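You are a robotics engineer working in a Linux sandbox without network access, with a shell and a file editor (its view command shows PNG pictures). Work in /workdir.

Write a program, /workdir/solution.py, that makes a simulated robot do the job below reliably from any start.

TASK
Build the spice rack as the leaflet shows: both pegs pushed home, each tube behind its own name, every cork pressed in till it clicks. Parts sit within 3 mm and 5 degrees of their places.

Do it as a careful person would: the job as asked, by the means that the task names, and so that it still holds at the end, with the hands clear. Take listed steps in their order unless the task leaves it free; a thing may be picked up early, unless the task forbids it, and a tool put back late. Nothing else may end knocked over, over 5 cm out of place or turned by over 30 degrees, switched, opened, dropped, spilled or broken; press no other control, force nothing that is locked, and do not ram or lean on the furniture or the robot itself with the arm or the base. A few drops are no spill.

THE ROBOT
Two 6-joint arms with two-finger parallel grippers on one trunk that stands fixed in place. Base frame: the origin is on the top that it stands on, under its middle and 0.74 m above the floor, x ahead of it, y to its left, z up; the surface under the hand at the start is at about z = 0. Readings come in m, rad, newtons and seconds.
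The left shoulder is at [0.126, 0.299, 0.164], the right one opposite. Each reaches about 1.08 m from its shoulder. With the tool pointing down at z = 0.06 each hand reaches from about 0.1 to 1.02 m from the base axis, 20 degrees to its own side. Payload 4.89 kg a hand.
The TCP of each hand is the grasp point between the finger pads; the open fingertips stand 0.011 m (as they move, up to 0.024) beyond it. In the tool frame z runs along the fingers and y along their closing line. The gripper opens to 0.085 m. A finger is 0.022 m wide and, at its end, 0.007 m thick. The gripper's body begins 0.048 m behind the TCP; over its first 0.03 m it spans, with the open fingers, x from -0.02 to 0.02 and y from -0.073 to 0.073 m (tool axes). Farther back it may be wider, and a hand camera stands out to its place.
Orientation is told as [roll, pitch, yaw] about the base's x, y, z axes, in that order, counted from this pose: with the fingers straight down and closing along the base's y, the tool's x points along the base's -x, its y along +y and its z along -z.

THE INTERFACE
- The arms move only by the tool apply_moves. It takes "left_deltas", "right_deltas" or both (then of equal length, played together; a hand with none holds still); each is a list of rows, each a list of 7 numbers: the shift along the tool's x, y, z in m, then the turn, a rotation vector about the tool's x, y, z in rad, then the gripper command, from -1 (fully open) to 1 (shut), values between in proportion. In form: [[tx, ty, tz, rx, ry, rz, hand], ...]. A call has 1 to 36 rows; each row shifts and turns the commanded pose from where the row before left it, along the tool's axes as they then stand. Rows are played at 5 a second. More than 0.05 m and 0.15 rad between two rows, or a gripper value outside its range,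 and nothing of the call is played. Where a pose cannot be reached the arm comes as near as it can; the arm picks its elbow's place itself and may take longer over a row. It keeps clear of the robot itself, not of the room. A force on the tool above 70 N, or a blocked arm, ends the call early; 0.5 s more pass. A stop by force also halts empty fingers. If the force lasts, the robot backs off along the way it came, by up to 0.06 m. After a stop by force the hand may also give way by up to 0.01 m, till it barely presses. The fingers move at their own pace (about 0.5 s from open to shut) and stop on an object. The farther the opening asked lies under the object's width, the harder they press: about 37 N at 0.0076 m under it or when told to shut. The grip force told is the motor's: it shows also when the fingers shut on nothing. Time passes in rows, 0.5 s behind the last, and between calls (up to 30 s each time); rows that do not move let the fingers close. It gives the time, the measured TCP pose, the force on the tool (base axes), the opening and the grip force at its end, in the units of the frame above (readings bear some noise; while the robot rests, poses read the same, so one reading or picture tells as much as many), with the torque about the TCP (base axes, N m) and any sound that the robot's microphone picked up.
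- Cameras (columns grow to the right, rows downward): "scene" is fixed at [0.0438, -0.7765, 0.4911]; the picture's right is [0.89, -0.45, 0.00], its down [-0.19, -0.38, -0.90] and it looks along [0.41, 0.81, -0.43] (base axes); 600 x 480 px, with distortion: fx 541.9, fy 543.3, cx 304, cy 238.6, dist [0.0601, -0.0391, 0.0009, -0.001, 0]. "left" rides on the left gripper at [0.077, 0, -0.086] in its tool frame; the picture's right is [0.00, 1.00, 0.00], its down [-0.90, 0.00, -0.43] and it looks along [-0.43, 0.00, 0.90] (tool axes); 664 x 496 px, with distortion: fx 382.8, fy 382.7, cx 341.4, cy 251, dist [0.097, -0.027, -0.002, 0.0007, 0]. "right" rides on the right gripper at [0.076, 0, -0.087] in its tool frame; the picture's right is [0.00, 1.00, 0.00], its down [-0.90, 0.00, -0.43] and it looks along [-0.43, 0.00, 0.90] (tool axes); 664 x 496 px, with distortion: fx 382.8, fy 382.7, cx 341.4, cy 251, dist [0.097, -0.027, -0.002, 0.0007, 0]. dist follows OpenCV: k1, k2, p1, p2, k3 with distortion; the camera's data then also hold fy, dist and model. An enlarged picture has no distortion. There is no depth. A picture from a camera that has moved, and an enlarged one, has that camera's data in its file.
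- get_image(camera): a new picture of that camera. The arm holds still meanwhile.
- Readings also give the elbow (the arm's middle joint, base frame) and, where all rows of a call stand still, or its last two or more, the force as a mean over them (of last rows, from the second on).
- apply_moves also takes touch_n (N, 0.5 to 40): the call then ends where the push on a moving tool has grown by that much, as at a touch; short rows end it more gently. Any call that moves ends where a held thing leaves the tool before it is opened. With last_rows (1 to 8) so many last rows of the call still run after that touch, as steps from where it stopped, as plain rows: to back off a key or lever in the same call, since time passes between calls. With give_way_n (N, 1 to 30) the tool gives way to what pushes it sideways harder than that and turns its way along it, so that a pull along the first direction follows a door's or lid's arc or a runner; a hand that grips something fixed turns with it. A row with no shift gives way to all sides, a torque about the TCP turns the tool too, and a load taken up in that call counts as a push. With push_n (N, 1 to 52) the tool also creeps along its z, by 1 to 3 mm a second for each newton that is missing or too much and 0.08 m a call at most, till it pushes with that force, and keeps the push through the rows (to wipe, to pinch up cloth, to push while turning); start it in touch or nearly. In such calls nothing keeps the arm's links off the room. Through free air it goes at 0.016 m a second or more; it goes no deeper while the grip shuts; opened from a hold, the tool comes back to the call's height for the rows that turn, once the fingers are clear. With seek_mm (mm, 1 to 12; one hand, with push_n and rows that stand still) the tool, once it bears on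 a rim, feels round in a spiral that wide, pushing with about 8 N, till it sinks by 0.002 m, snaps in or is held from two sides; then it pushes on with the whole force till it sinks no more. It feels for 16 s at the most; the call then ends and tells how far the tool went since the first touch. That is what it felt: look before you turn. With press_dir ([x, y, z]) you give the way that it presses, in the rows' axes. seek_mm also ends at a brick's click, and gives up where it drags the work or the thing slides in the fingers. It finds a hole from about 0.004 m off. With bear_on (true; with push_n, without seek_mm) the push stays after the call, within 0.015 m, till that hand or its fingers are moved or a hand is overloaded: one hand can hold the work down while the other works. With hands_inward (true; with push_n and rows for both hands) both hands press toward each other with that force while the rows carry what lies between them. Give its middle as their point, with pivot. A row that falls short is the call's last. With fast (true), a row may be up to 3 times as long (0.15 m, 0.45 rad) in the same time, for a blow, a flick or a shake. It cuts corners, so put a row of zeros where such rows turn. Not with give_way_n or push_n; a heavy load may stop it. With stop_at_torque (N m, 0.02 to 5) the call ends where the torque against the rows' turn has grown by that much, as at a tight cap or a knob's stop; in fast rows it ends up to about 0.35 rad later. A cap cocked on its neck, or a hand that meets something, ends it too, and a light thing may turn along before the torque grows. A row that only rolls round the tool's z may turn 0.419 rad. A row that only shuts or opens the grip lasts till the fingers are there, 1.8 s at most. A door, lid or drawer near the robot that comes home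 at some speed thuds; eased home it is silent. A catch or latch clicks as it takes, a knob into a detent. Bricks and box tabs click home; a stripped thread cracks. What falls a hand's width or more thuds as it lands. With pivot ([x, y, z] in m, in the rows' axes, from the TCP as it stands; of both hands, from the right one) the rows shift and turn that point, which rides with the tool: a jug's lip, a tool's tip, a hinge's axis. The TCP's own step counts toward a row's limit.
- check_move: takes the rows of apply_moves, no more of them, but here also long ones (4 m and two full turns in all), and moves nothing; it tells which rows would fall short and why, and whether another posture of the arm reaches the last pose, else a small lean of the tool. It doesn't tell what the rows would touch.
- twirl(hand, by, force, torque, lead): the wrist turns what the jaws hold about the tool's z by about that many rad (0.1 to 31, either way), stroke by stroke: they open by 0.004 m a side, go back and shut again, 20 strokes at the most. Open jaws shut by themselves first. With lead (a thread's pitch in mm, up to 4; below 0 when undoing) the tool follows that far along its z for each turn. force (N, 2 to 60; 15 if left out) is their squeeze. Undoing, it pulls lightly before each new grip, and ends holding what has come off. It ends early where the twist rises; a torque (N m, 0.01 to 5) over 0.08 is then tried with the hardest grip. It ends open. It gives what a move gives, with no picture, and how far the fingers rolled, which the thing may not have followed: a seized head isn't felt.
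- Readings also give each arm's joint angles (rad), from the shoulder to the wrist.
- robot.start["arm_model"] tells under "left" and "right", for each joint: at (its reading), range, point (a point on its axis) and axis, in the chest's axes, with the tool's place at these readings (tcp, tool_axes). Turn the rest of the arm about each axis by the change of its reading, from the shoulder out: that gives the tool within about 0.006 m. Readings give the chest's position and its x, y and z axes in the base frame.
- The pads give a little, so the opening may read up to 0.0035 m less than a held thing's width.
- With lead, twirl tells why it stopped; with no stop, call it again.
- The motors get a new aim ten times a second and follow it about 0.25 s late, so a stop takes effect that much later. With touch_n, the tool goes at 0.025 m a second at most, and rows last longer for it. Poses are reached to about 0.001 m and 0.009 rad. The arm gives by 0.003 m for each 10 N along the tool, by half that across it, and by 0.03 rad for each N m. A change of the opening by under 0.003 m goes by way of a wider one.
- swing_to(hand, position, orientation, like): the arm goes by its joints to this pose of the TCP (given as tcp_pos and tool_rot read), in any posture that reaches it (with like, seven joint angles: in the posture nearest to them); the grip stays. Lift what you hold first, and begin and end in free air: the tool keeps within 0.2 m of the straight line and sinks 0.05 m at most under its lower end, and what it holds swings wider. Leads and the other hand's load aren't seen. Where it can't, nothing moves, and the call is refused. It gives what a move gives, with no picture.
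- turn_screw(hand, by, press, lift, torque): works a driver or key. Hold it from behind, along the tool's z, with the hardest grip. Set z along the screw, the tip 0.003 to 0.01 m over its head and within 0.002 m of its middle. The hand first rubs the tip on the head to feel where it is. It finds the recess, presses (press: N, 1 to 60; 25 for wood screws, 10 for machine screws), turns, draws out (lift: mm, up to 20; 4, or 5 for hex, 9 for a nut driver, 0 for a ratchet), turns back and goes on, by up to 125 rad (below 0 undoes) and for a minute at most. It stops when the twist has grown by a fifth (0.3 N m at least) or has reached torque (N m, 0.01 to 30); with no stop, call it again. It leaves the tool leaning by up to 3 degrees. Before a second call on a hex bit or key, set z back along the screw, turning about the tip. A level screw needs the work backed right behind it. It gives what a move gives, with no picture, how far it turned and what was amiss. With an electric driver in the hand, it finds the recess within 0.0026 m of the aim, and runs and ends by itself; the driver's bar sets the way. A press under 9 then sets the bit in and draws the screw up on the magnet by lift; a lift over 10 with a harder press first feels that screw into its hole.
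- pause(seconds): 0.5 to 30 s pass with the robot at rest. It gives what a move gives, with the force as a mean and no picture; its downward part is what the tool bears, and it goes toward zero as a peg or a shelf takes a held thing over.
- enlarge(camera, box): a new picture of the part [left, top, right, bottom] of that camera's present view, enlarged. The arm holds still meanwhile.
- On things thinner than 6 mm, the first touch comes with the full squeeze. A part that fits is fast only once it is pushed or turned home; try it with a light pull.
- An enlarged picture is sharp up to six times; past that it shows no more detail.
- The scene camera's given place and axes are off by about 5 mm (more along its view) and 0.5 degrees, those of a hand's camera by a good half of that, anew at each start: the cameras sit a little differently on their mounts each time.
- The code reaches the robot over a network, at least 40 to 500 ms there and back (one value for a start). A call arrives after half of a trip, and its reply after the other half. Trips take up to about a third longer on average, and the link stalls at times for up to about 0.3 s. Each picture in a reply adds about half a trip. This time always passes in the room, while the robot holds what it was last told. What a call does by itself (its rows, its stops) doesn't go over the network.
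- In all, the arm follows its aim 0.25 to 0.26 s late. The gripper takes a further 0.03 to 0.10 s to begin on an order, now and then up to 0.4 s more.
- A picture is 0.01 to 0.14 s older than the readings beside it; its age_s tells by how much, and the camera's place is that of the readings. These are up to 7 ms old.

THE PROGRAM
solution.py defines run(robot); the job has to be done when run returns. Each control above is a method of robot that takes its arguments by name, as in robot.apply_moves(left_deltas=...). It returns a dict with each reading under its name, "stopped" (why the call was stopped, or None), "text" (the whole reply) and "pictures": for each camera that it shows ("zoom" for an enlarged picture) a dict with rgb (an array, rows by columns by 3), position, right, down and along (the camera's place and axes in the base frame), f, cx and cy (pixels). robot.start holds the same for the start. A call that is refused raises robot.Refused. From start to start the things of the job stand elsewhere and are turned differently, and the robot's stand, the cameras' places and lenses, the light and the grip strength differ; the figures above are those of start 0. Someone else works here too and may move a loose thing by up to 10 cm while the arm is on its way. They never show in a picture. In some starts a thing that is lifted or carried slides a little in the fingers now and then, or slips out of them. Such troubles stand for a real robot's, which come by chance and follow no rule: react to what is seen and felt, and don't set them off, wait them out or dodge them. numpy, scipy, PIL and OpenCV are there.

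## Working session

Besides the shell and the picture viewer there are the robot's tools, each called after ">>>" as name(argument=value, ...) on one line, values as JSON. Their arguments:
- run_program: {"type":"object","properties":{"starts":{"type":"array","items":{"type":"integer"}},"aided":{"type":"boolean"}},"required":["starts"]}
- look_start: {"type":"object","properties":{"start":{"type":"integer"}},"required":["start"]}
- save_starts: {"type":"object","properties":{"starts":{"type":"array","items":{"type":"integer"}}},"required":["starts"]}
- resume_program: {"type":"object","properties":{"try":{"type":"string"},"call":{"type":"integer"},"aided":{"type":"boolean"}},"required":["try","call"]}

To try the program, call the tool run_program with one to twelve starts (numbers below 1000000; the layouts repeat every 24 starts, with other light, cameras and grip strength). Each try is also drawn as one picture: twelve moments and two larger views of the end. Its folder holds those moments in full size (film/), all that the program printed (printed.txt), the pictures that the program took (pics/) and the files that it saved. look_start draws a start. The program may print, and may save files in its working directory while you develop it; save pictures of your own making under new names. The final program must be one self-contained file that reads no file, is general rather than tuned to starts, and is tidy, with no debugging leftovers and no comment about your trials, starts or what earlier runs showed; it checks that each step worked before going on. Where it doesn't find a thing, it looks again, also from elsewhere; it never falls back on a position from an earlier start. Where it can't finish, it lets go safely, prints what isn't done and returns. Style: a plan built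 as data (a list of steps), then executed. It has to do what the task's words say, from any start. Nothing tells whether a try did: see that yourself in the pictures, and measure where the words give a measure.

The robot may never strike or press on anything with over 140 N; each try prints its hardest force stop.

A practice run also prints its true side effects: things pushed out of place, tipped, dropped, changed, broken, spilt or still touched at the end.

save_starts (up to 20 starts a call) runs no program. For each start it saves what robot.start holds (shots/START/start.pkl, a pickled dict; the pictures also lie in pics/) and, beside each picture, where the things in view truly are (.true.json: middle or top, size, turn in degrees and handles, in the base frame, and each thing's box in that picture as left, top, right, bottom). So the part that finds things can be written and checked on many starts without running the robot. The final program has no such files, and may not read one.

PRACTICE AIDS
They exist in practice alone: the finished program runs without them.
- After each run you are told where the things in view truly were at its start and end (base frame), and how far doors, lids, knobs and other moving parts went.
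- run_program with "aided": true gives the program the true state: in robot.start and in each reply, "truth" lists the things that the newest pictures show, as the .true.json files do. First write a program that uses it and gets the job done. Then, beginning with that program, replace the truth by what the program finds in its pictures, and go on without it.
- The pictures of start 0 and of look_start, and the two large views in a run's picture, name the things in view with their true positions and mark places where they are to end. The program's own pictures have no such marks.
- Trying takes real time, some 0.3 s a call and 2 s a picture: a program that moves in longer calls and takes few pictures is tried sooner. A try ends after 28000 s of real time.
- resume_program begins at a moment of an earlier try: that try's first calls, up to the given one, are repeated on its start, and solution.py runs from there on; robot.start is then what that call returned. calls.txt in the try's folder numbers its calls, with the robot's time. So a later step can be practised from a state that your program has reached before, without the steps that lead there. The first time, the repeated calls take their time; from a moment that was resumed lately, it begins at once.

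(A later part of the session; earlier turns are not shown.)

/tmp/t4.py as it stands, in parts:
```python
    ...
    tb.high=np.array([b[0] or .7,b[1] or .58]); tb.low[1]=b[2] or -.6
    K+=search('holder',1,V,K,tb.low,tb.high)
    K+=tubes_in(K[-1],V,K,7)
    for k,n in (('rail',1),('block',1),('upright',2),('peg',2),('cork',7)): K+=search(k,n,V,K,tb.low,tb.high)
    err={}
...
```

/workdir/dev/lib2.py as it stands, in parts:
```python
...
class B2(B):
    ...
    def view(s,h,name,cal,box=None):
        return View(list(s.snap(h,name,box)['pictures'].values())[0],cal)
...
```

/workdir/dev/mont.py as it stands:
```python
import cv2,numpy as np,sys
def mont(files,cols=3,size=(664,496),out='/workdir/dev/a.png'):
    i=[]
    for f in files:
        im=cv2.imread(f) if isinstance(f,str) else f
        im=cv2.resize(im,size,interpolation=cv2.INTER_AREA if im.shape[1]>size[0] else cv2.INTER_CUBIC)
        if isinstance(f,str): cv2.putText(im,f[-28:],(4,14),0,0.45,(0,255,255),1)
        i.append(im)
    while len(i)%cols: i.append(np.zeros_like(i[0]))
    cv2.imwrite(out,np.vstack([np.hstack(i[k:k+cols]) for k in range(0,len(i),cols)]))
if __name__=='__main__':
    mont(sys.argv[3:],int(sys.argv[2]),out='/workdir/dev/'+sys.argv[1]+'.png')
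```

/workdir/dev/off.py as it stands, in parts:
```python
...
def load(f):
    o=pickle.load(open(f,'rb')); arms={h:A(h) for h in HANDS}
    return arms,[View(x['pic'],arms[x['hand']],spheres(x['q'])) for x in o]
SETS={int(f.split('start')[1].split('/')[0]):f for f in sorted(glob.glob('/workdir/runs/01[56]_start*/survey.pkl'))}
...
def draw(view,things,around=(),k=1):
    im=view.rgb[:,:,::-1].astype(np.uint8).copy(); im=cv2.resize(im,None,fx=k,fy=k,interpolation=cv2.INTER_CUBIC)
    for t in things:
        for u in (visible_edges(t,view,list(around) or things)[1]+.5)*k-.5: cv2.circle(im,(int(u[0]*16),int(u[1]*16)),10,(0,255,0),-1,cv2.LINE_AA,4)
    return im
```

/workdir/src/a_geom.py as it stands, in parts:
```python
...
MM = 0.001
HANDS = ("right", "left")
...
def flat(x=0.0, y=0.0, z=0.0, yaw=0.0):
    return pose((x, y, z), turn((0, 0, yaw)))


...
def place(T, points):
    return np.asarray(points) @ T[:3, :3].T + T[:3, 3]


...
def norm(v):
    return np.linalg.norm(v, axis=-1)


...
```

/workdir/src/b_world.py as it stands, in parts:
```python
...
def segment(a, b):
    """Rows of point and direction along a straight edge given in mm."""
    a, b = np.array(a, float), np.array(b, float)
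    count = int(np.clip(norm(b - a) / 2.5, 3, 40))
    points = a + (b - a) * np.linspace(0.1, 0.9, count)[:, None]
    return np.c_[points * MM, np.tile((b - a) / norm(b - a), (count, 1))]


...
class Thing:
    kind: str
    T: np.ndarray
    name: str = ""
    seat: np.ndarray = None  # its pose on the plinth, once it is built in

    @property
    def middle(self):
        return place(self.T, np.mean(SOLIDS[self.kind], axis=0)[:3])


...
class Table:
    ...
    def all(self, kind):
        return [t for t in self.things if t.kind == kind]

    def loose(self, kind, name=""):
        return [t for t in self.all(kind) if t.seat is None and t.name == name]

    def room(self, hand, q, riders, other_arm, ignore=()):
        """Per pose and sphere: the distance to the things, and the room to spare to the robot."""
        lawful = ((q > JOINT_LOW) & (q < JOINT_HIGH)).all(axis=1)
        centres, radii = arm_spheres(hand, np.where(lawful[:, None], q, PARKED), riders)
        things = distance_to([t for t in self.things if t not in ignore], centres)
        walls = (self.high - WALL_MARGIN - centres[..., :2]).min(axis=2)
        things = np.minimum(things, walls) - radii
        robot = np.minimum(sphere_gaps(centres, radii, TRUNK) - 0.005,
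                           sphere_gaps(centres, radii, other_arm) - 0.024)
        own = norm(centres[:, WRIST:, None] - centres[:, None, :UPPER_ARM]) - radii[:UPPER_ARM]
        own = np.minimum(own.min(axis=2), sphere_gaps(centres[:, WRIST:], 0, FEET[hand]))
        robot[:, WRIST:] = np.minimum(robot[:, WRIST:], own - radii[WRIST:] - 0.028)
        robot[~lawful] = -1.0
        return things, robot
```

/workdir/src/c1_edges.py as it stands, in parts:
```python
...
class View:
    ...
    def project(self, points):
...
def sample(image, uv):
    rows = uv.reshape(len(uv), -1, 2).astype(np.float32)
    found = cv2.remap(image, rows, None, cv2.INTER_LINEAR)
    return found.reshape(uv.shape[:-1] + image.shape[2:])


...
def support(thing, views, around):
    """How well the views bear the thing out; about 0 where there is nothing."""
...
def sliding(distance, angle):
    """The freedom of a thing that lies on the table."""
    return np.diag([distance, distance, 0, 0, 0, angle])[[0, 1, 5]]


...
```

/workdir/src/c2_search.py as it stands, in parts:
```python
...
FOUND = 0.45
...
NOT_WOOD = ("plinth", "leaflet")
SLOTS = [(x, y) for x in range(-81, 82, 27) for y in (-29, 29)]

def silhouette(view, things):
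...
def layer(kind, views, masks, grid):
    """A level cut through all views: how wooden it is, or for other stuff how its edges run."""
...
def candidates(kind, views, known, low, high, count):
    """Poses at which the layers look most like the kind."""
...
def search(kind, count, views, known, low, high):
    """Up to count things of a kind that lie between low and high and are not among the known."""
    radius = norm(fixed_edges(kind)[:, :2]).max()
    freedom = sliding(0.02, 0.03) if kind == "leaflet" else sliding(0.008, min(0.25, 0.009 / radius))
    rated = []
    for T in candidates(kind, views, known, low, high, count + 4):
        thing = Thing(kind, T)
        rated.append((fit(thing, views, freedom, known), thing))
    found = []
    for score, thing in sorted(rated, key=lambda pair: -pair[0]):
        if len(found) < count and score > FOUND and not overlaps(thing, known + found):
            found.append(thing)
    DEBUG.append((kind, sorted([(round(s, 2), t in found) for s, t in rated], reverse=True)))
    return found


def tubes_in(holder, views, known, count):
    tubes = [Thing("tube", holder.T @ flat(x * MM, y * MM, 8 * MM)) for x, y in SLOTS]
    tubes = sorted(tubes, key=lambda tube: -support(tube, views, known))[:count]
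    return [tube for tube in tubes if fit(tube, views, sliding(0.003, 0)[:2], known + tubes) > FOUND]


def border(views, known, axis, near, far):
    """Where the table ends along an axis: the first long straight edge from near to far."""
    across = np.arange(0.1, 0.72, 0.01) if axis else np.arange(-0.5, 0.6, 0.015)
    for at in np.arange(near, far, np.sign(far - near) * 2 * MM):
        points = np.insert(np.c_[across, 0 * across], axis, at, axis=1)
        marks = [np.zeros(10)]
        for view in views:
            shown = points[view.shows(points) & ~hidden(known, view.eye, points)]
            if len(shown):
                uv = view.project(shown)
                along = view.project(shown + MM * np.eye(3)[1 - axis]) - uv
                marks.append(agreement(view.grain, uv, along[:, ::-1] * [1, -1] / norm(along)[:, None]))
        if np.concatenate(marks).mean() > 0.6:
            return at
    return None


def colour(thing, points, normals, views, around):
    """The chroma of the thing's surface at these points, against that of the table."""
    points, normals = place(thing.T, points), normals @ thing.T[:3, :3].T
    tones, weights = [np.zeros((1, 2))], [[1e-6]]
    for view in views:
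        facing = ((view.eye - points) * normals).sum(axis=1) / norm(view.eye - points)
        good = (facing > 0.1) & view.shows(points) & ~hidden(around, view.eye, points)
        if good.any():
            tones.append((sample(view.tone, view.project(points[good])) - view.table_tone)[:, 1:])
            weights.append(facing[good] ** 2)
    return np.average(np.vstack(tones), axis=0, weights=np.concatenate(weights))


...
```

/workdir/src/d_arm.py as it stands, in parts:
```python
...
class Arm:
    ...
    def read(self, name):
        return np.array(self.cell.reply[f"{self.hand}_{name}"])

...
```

```bash
cd /workdir; cat > /tmp/t5.py <<'E'
exec(open('/workdir/dev/off.py').read())
M=pickle.load(open('dev/mounts.pkl','rb'))
ims=[]
for s,idx in ((20,(0,1)),(26,(0,1)),(22,(0,2)),(9,(8,3))):
    arms,V=load(SETS[s]); F=pickle.load(open(f'/tmp/found{s}.pkl','rb')); K=[Thing(*t) for t in F['things']]
    for h in HANDS: arms[h].mount=M[s][h]
    ims+=[draw(V[i],K) for i in idx]
    if s in (20,26):
        xs,ys=(np.arange(a,b,CELL) for a,b in zip(F['low'],F['high']))
        L=layer('holder',V,[silhouette(v,K[:2]) for v in V],np.stack(np.meshgrid(xs,ys,.026,indexing='ij'),-1)[:,:,0]); im=cv2.cvtColor((L*255).astype(np.uint8),cv2.COLOR_GRAY2BGR)
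        for T in candidates('holder',V,K[:2],F['low'],F['high'],5):
            p=(place(T,[[-.1,0,0],[.1,0,0]])[:,:2]-F['low'])/CELL; cv2.arrowedLine(im,tuple(p[0,::-1].astype(int)),tuple(p[1,::-1].astype(int)),(0,0,255))
        ims.append(im)
    else: ims.append(draw(V[9],K))
mont(ims,3,size=(600,448))
E
python3 /tmp/t5.py; python3 - <<'E'
import pickle,glob,numpy as np
np.set_printoptions(precision=2,suppress=True,linewidth=170)
N=['red pepper','oregano','turmeric','cajun','garlic','cayenne','curry']
for s in (0,4,13,17,21,22,34):
    F=pickle.load(open(f'/tmp/found{s}.pkl','rb')); print(s,'P',*F['patch']); print(s,'T',*[F['tubes'][n+' tube'] for n in N])
E
```

```text
0 P [ 1.45 -0.6 ] [0.23 0.67] [1.17 0.54] [-0.27 -0.63] [0.02 0.02] [1.26 0.19] [-1.13  0.1 ]
0 T [ 0.91 -0.37] [0.17 0.28] [0.9  0.31] [-0.07 -0.33] [0.06 0.02] [1.31 0.09] [-0.57 -0.04]
4 P [ 1.29 -0.54] [0.19 0.6 ] [1.63 0.65] [-0.26 -0.55] [0.06 0.02] [1.44 0.1 ] [-0.96  0.01]
4 T [ 1.03 -0.44] [0.25 0.41] [1.04 0.43] [-0.08 -0.33] [0.03 0.02] [1.05 0.07] [-0.59 -0.04]
13 P [ 1.44 -0.59] [0.24 0.67] [1.75 0.77] [-0.27 -0.61] [-0.    0.04] [1.72 0.27] [-1.11  0.05]
13 T [ 0.8 -0.3] [0.21 0.3 ] [0.86 0.26] [ 0.02 -0.31] [0.07 0.02] [1.38 0.1 ] [-0.64 -0.04]
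17 P [ 1.35 -0.56] [0.22 0.63] [1.58 0.67] [-0.25 -0.57] [-0.    0.05] [1.42 0.19] [-0.99  0.04]
17 T [ 1.02 -0.41] [0.23 0.4 ] [1.24 0.42] [-0.   -0.24] [0.1  0.01] [1.37 0.07] [-0.61 -0.04]
21 P [ 1.27 -0.54] [0.2  0.59] [1.56 0.63] [-0.26 -0.55] [0.06 0.02] [1.53 0.13] [-0.96  0.01]
21 T [ 1.02 -0.41] [0.21 0.39] [0.99 0.33] [-0.09 -0.37] [0.07 0.01] [1.46 0.1 ] [-0.7  -0.04]
22 P [ 1.21 -0.5 ] [0.24 0.63] [0.41 0.21] [-0.2  -0.57] [0.   0.01] [0.52 0.16] [-0.8   0.16]
22 T [ 0.88 -0.35] [0.2  0.31] [0.91 0.29] [-0.03 -0.26] [0.09 0.01] [1.3  0.13] [-0.55 -0.04]
34 P [ 1.33 -0.55] [0.22 0.63] [1.46 0.61] [-0.26 -0.58] [-0.01  0.03] [1.21 0.12] [-0.97  0.04]
34 T [ 0.86 -0.35] [0.19 0.37] [1.14 0.38] [-0.1  -0.33] [0.1  0.01] [1.31 0.06] [-0.49 -0.06]
```

View /workdir/dev/a.png

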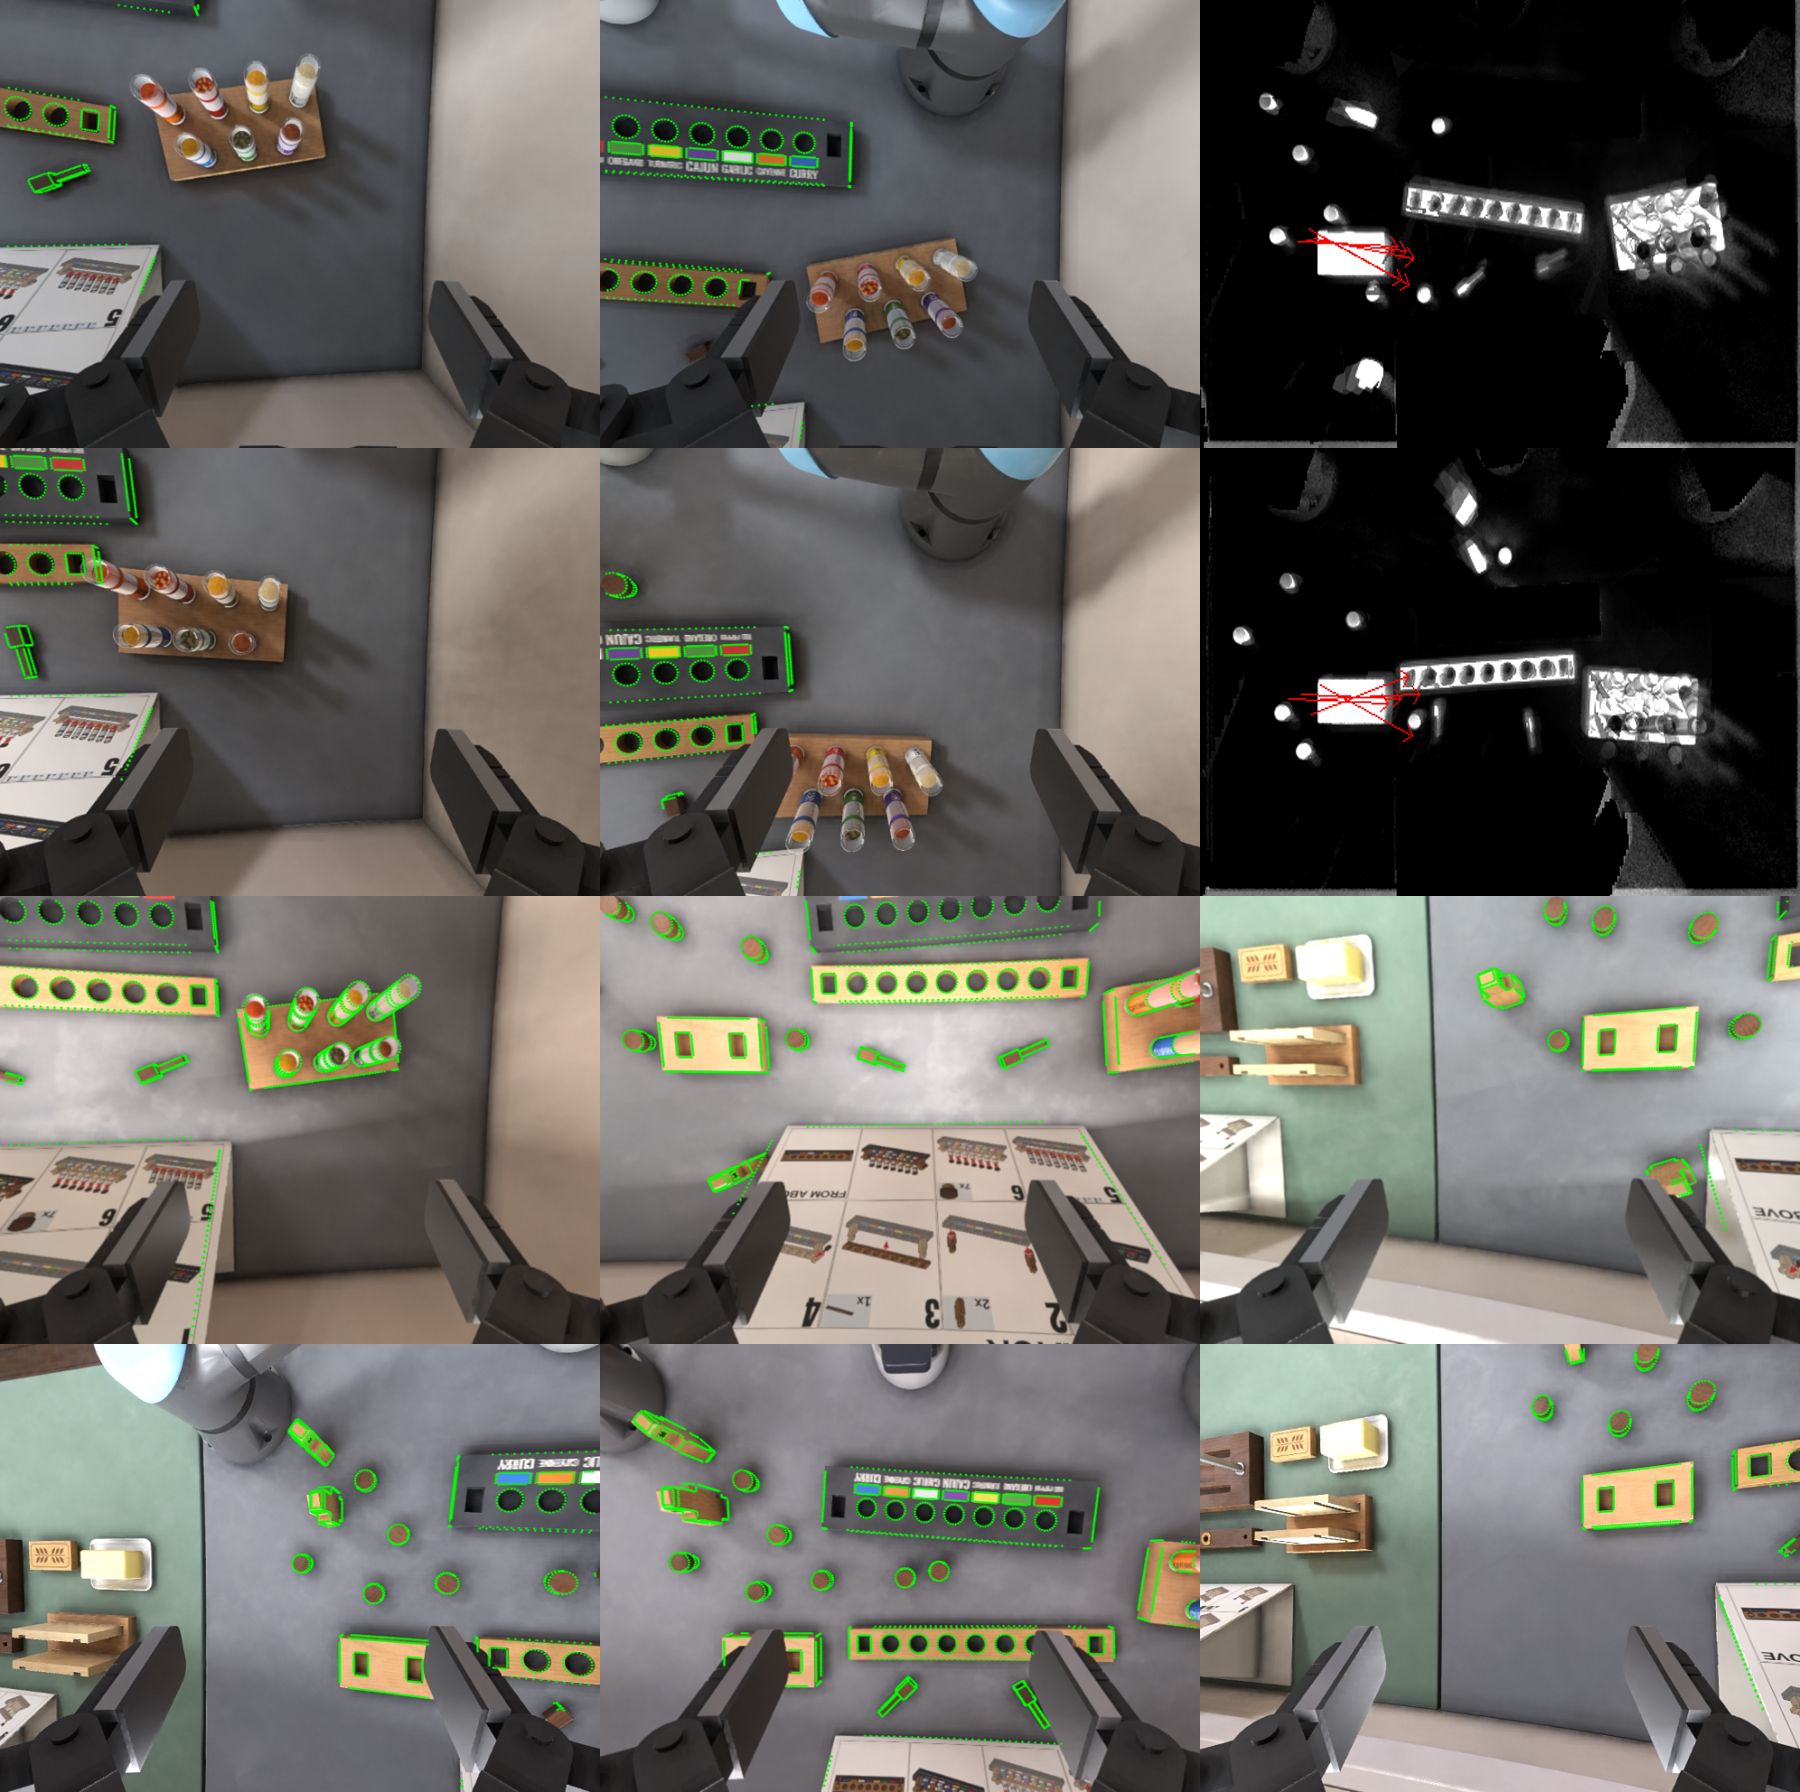

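```bash
cd /workdir; python3 - <<'E'
s=open('/workdir/src/b_world.py').read()
s=s.replace('''    count = int(np.clip(norm(b - a) / 2.5, 3, 40))
    points = a + (b - a) * np.linspace(0.1, 0.9, count)[:, None]
    return np.c_[points * MM, np.tile((b - a) / norm(b - a), (count, 1))]
''','''    length = norm(b - a)
    count = int(np.clip(length / 2.5, 3, 50))
    along = np.tile((b - a) / length, (count, 1))
    return np.c_[(a + along * np.linspace(1.5, length - 1.5, count)[:, None]) * MM, along]
''')
s=s.replace('''    seat: np.ndarray = None  # its pose on the plinth, once it is built in
''','''    built: bool = False
''')
s=s.replace('''    def loose(self, kind, name=""):
        return [t for t in self.all(kind) if t.seat is None and t.name == name]
''','''    def named(self, name):
        return next((t for t in self.things if t.name == name), None)
''')
s=s.replace("things = np.minimum(things, walls) - radii","things = np.minimum(np.minimum(things, walls), centres[..., 2]) - radii")
open('/workdir/src/b_world.py','w').write(s)

s=open('/workdir/src/c2_search.py').read()
s=s.replace("SLOTS = [(x, y) for x in range(-81, 82, 27) for y in (-29, 29)]","SLOTS = [(27 * i, 29 if i % 2 == 0 else -29) for i in range(-3, 4)]")
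a=s.index('def tubes_in'); b=s.index('def border')
s=s[:a]+'''def tubes_in(holder, views, known):
    """The tubes that stand in the holder, whichever way round it is."""
    ways = [[Thing("tube", holder.T @ flat(yaw=yaw) @ flat(x * MM, y * MM, 8 * MM)) for x, y in SLOTS]
            for yaw in (0, np.pi)]
    tubes = max(ways, key=lambda way: sum(support(tube, views, known + way) for tube in way))
    return [tube for tube in tubes if fit(tube, views, sliding(0.003, 0)[:2], known + tubes) > FOUND]


'''+s[b:]
s=s.replace("sliding(0.008, min(0.25, 0.009 / radius))","sliding(0.008, min(0.45, 0.012 / radius))")
s=s.replace('''            tones.append((sample(view.tone, view.project(points[good])) - view.table_tone)[:, 1:])
            weights.append(facing[good] ** 2)
    return np.average(np.vstack(tones), axis=0, weights=np.concatenate(weights))
''','''            uv = view.project(points[good])
            tones.append((sample(view.tone, uv) - view.table_tone)[:, 1:])
            weights.append(facing[good] ** 2 * np.where(sample(view.rgb, uv).max(axis=1) < 245, 1, 0.02))
    chroma = np.average(np.vstack(tones), axis=0, weights=np.concatenate(weights))
    return chroma / (norm(chroma) + 0.15)
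''')
open('/workdir/src/c2_search.py','w').write(s)
t=open('/tmp/t4.py').read()
t=t.replace('''    K+=search('holder',1,V,K,tb.low,tb.high)
    K+=tubes_in(K[-1],V,K,7)
    for k,n in (('rail',1),('block',1),('upright',2)''','''    for k in ('rail','block','holder'): K+=search(k,1,V,K,tb.low,tb.high)
    K+=tubes_in(K[-1],V,K)
    for k,n in (('upright',2)''')
open('/tmp/t4.py','w').write(t)
E
export OMP_NUM_THREADS=1 OPENBLAS_NUM_THREADS=1; (python3 /tmp/t4.py 0 1 3 4 5 7 8 9 12 13 > /tmp/o1 2>&1 &  python3 /tmp/t4.py 15 17 18 20 21 22 26 34 35 > /tmp/o2 2>&1; wait); cat /tmp/o1 /tmp/o2 | cut -c1-210; python3 - <<'E'
import pickle,glob,numpy as np
from scipy.optimize import linear_sum_assignment as L
np.set_printoptions(precision=2,suppress=True,linewidth=170)
N=['red pepper','oregano','turmeric','cajun','garlic','cayenne','curry']
for f in sorted(glob.glob('/tmp/found*.pkl')):
    F=pickle.load(open(f,'rb')); T=np.array([F['tubes'][n+' tube'] for n in N]); C=((F['patch'][:,None]-T)**2).sum(2)
    m=min(C[i,j]+C[j,i]-C[i,i]-C[j,j] for i in range(7) for j in range(i))
    print(f[10:-4],(L(C)[1]==np.arange(7)).all(),'%.3f'%m,end=' | ')
E
```

```text
0 21s borders [ 0.75  0.69 -0.5 ] plinth:1/0.3 rail:1/0.7 upright:2/0.9 peg:2/0.8 cork:7/1.4 tube:7/1.2
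     plinth[0.79|0.65] plinth[0.8|0.64] leaflet[0.83|0.37] rail[0.91|0.5] block[0.87|0.5] holder[0.71|0.44] upright[0.71|0.29] peg[0.61|0.41] cork[0.75|0.3]
1 20s borders [ 0.75  0.69 -0.5 ] plinth:1/1.8 rail:1/1.6 upright:2/1.5 peg:2/0.7 cork:7/1.6 tube:7/1.9
     plinth[0.74|0.59] plinth[0.79|0.59] leaflet[0.88|0.6] rail[0.89|0.42] block[0.88|0.26] holder[0.72|0.4] upright[0.71|0.73] peg[0.62|0.42] cork[0.73|0.35]
3 21s borders [ 0.75  0.69 -0.5 ] plinth:1/1.5 rail:1/1.6 upright:2/1.2 peg:2/1.4 cork:7/1.4 tube:7/2.3
     plinth[0.84|0.7] plinth[0.84|0.67] leaflet[0.89|0.5] rail[0.93|0.49] block[0.85|0.27] holder[0.76|0.63] upright[0.61|0.47] peg[0.67|0.43] cork[0.76|0.25]
4 21s borders [ 0.74  0.59 -0.6 ] plinth:1/1.0 rail:1/0.9 upright:2/1.4 peg:2/0.9 cork:7/1.1 tube:7/0.9
     plinth[0.81|0.62] plinth[0.79|0.64] leaflet[0.93|0.45] rail[0.92|0.68] block[0.89|0.33] holder[0.73|0.51] upright[0.74|0.75] peg[0.66|0.36] cork[0.71|0.24]
5 21s borders [ 0.74  0.69 -0.5 ] plinth:1/0.8 rail:1/1.1 upright:2/1.5 peg:2/1.4 cork:7/0.7 tube:7/1.9
     plinth[0.79|0.66] plinth[0.79|0.65] leaflet[0.92|0.57] rail[0.88|0.67] block[0.74|0.44] holder[0.75|0.45] upright[0.6|0.52] peg[0.63|0.33] cork[0.69|0.41]
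7 21s borders [ 0.75  0.69 -0.5 ] plinth:1/1.5 rail:1/0.8 upright:2/1.1 peg:2/1.8 cork:7/1.1 tube:7/1.6
     plinth[0.83|0.69] plinth[0.84|0.62] leaflet[0.84|0.59] rail[0.9|0.62] block[0.88|0.23] holder[0.76|0.65] upright[0.66|0.68] peg[0.66|0.43] cork[0.8|0.38]
8 24s borders [ 0.74  0.69 -0.5 ] plinth:1/1.4 rail:1/0.5 upright:2/0.4 peg:2/1.6 cork:7/1.2 tube:7/1.6
     plinth[0.75|0.62] plinth[0.86|0.68] leaflet[0.89|0.61] rail[0.93|0.7] block[0.87|0.32] holder[0.75|0.46] upright[0.68|0.68] peg[0.66|0.36] cork[0.78|0.38]
9 23s borders [ 0.74  0.69 -0.49] plinth:1/0.9 rail:1/1.8 upright:2/1.9 peg:2/1.6 cork:7/1.7 tube:7/2.0
     plinth[0.76|0.59] plinth[0.74|0.58] leaflet[0.87|0.44] rail[0.91|0.71] block[0.82|0.22] holder[0.7|0.34] upright[0.69|0.48] peg[0.64|0.37] cork[0.77|0.4]
12 25s borders [ 0.74  0.59 -0.6 ] plinth:1/0.8 rail:1/1.2 upright:2/1.2 peg:2/0.7 cork:7/0.9 tube:7/1.7
     plinth[0.8|0.66] plinth[0.78|0.66] leaflet[0.91|0.76] rail[0.89|0.62] block[0.86|0.37] holder[0.73|0.5] upright[0.7|0.74] peg[0.64|0.4] cork[0.68|0.28]
13 23s borders [ 0.74  0.64 -0.55] plinth:1/1.3 rail:1/1.0 upright:2/1.3 peg:2/1.7 cork:7/1.2 tube:7/1.3
     plinth[0.72|0.61] plinth[0.75|0.65] leaflet[0.82|0.67] rail[0.89|0.44] block[0.87|0.32] holder[0.72|0.42] upright[0.67|0.26] peg[0.59|0.37] cork[0.76|0.4]
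15 21s borders [ 0.74  0.69 -0.5 ] plinth:1/0.7 rail:1/0.5 upright:2/0.6 peg:2/0.8 cork:7/0.7 tube:7/0.8
     plinth[0.76|0.66] plinth[0.69|0.57] leaflet[0.82|0.81] rail[0.89|0.4] block[0.9|0.58] holder[0.76|0.43] upright[0.72|0.71] peg[0.68|0.37] cork[0.8|0.32]
17 19s borders [ 0.74  0.59 -0.59] plinth:1/1.7 rail:1/1.7 upright:2/0.7 peg:2/1.8 cork:7/1.3 tube:7/2.3
     plinth[0.77|0.62] plinth[0.81|0.63] leaflet[0.88|0.65] rail[0.91|0.7] block[0.91|0.29] holder[0.77|0.49] upright[0.72|0.72] peg[0.65|0.41] cork[0.79|0.18]
18 20s borders [ 0.74  0.59 -0.59] plinth:1/1.2 rail:1/1.5 upright:2/0.8 peg:2/1.1 cork:7/1.5 tube:7/2.0
     plinth[0.79|0.64] plinth[0.81|0.63] leaflet[0.89|0.89] rail[0.91|0.43] block[0.85|0.36] holder[0.74|0.45] upright[0.67|0.27] peg[0.65|0.35] cork[0.75|0.15]
20 21s borders [ 0.74  0.59 -0.6 ] plinth:1/1.3 rail:1/1.2 upright:2/0.7 peg:2/1.0 cork:7/2.2 tube:7/1.9
     plinth[0.69|0.54] plinth[0.75|0.58] leaflet[0.93|0.7] rail[0.87|0.56] block[0.88|0.3] holder[0.75|0.43] upright[0.64|0.76] peg[0.59|0.4] cork[0.68|0.18]
21 22s borders [ 0.74  0.69 -0.5 ] plinth:1/0.9 rail:1/0.6 upright:2/0.6 peg:2/1.2 cork:7/0.9 tube:7/1.5
     plinth[0.79|0.65] plinth[0.78|0.62] leaflet[0.9|0.39] rail[0.93|0.63] block[0.86|0.39] holder[0.74|0.46] upright[0.63|0.55] peg[0.66|0.37] cork[0.74|0.27]
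22 21s borders [ 0.74  0.69 -0.5 ] plinth:1/0.9 rail:1/0.8 upright:2/0.9 peg:2/0.8 cork:7/1.0 tube:7/1.5
     plinth[0.68|0.55] plinth[0.79|0.6] leaflet[0.86|0.86] rail[0.9|0.38] block[0.88|0.36] holder[0.71|0.48] upright[0.58|0.7] peg[0.66|0.46] cork[0.79|0.31]
26 24s borders [ 0.74  0.59 -0.6 ] plinth:1/1.0 rail:1/0.9 upright:2/1.1 peg:2/1.4 cork:7/1.3 tube:7/1.6
     plinth[0.81|0.66] plinth[0.83|0.68] leaflet[0.92|0.92] rail[0.91|0.52] block[0.91|0.6] holder[0.69|0.49] upright[0.65|0.32] peg[0.65|0.35] cork[0.7|0.22]
34 26s borders [ 0.74  0.59 -0.6 ] plinth:1/1.9 rail:1/0.8 upright:2/0.5 peg:2/1.2 cork:7/1.7 tube:7/2.6
     plinth[0.8|0.67] plinth[0.76|0.64] leaflet[0.87|0.65] rail[0.9|0.51] block[0.88|0.57] holder[0.7|0.39] upright[0.7|0.7] peg[0.66|0.34] cork[0.68|0.27]
35 24s borders [ 0.74  0.59 -0.6 ] plinth:1/0.7 rail:1/0.5 upright:2/1.2 peg:2/1.4 cork:7/2.9 tube:7/1.6
     plinth[0.66|0.55] plinth[0.74|0.64] leaflet[0.93|0.4] rail[0.92|0.68] block[0.84|0.31] holder[0.66|0.38] upright[0.7|0.7] peg[0.66|0.35] cork[0.66|0.24]
0 True 0.111 | 1 True 0.118 | 12 True 0.134 | 13 True 0.089 | 15 True 0.110 | 17 True 0.121 | 18 True 0.122 | 20 True 0.132 | 21 True 0.122 | 22 True 0.061 | 26 True 0.128 | 3 True 0.129 | 34 True 0.137 | 35 True 0.155 | 4 True 0.158 | 5 True 0.119 | 7 True 0.115 | 8 True 0.122 | 9 True 0.125 | 
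```

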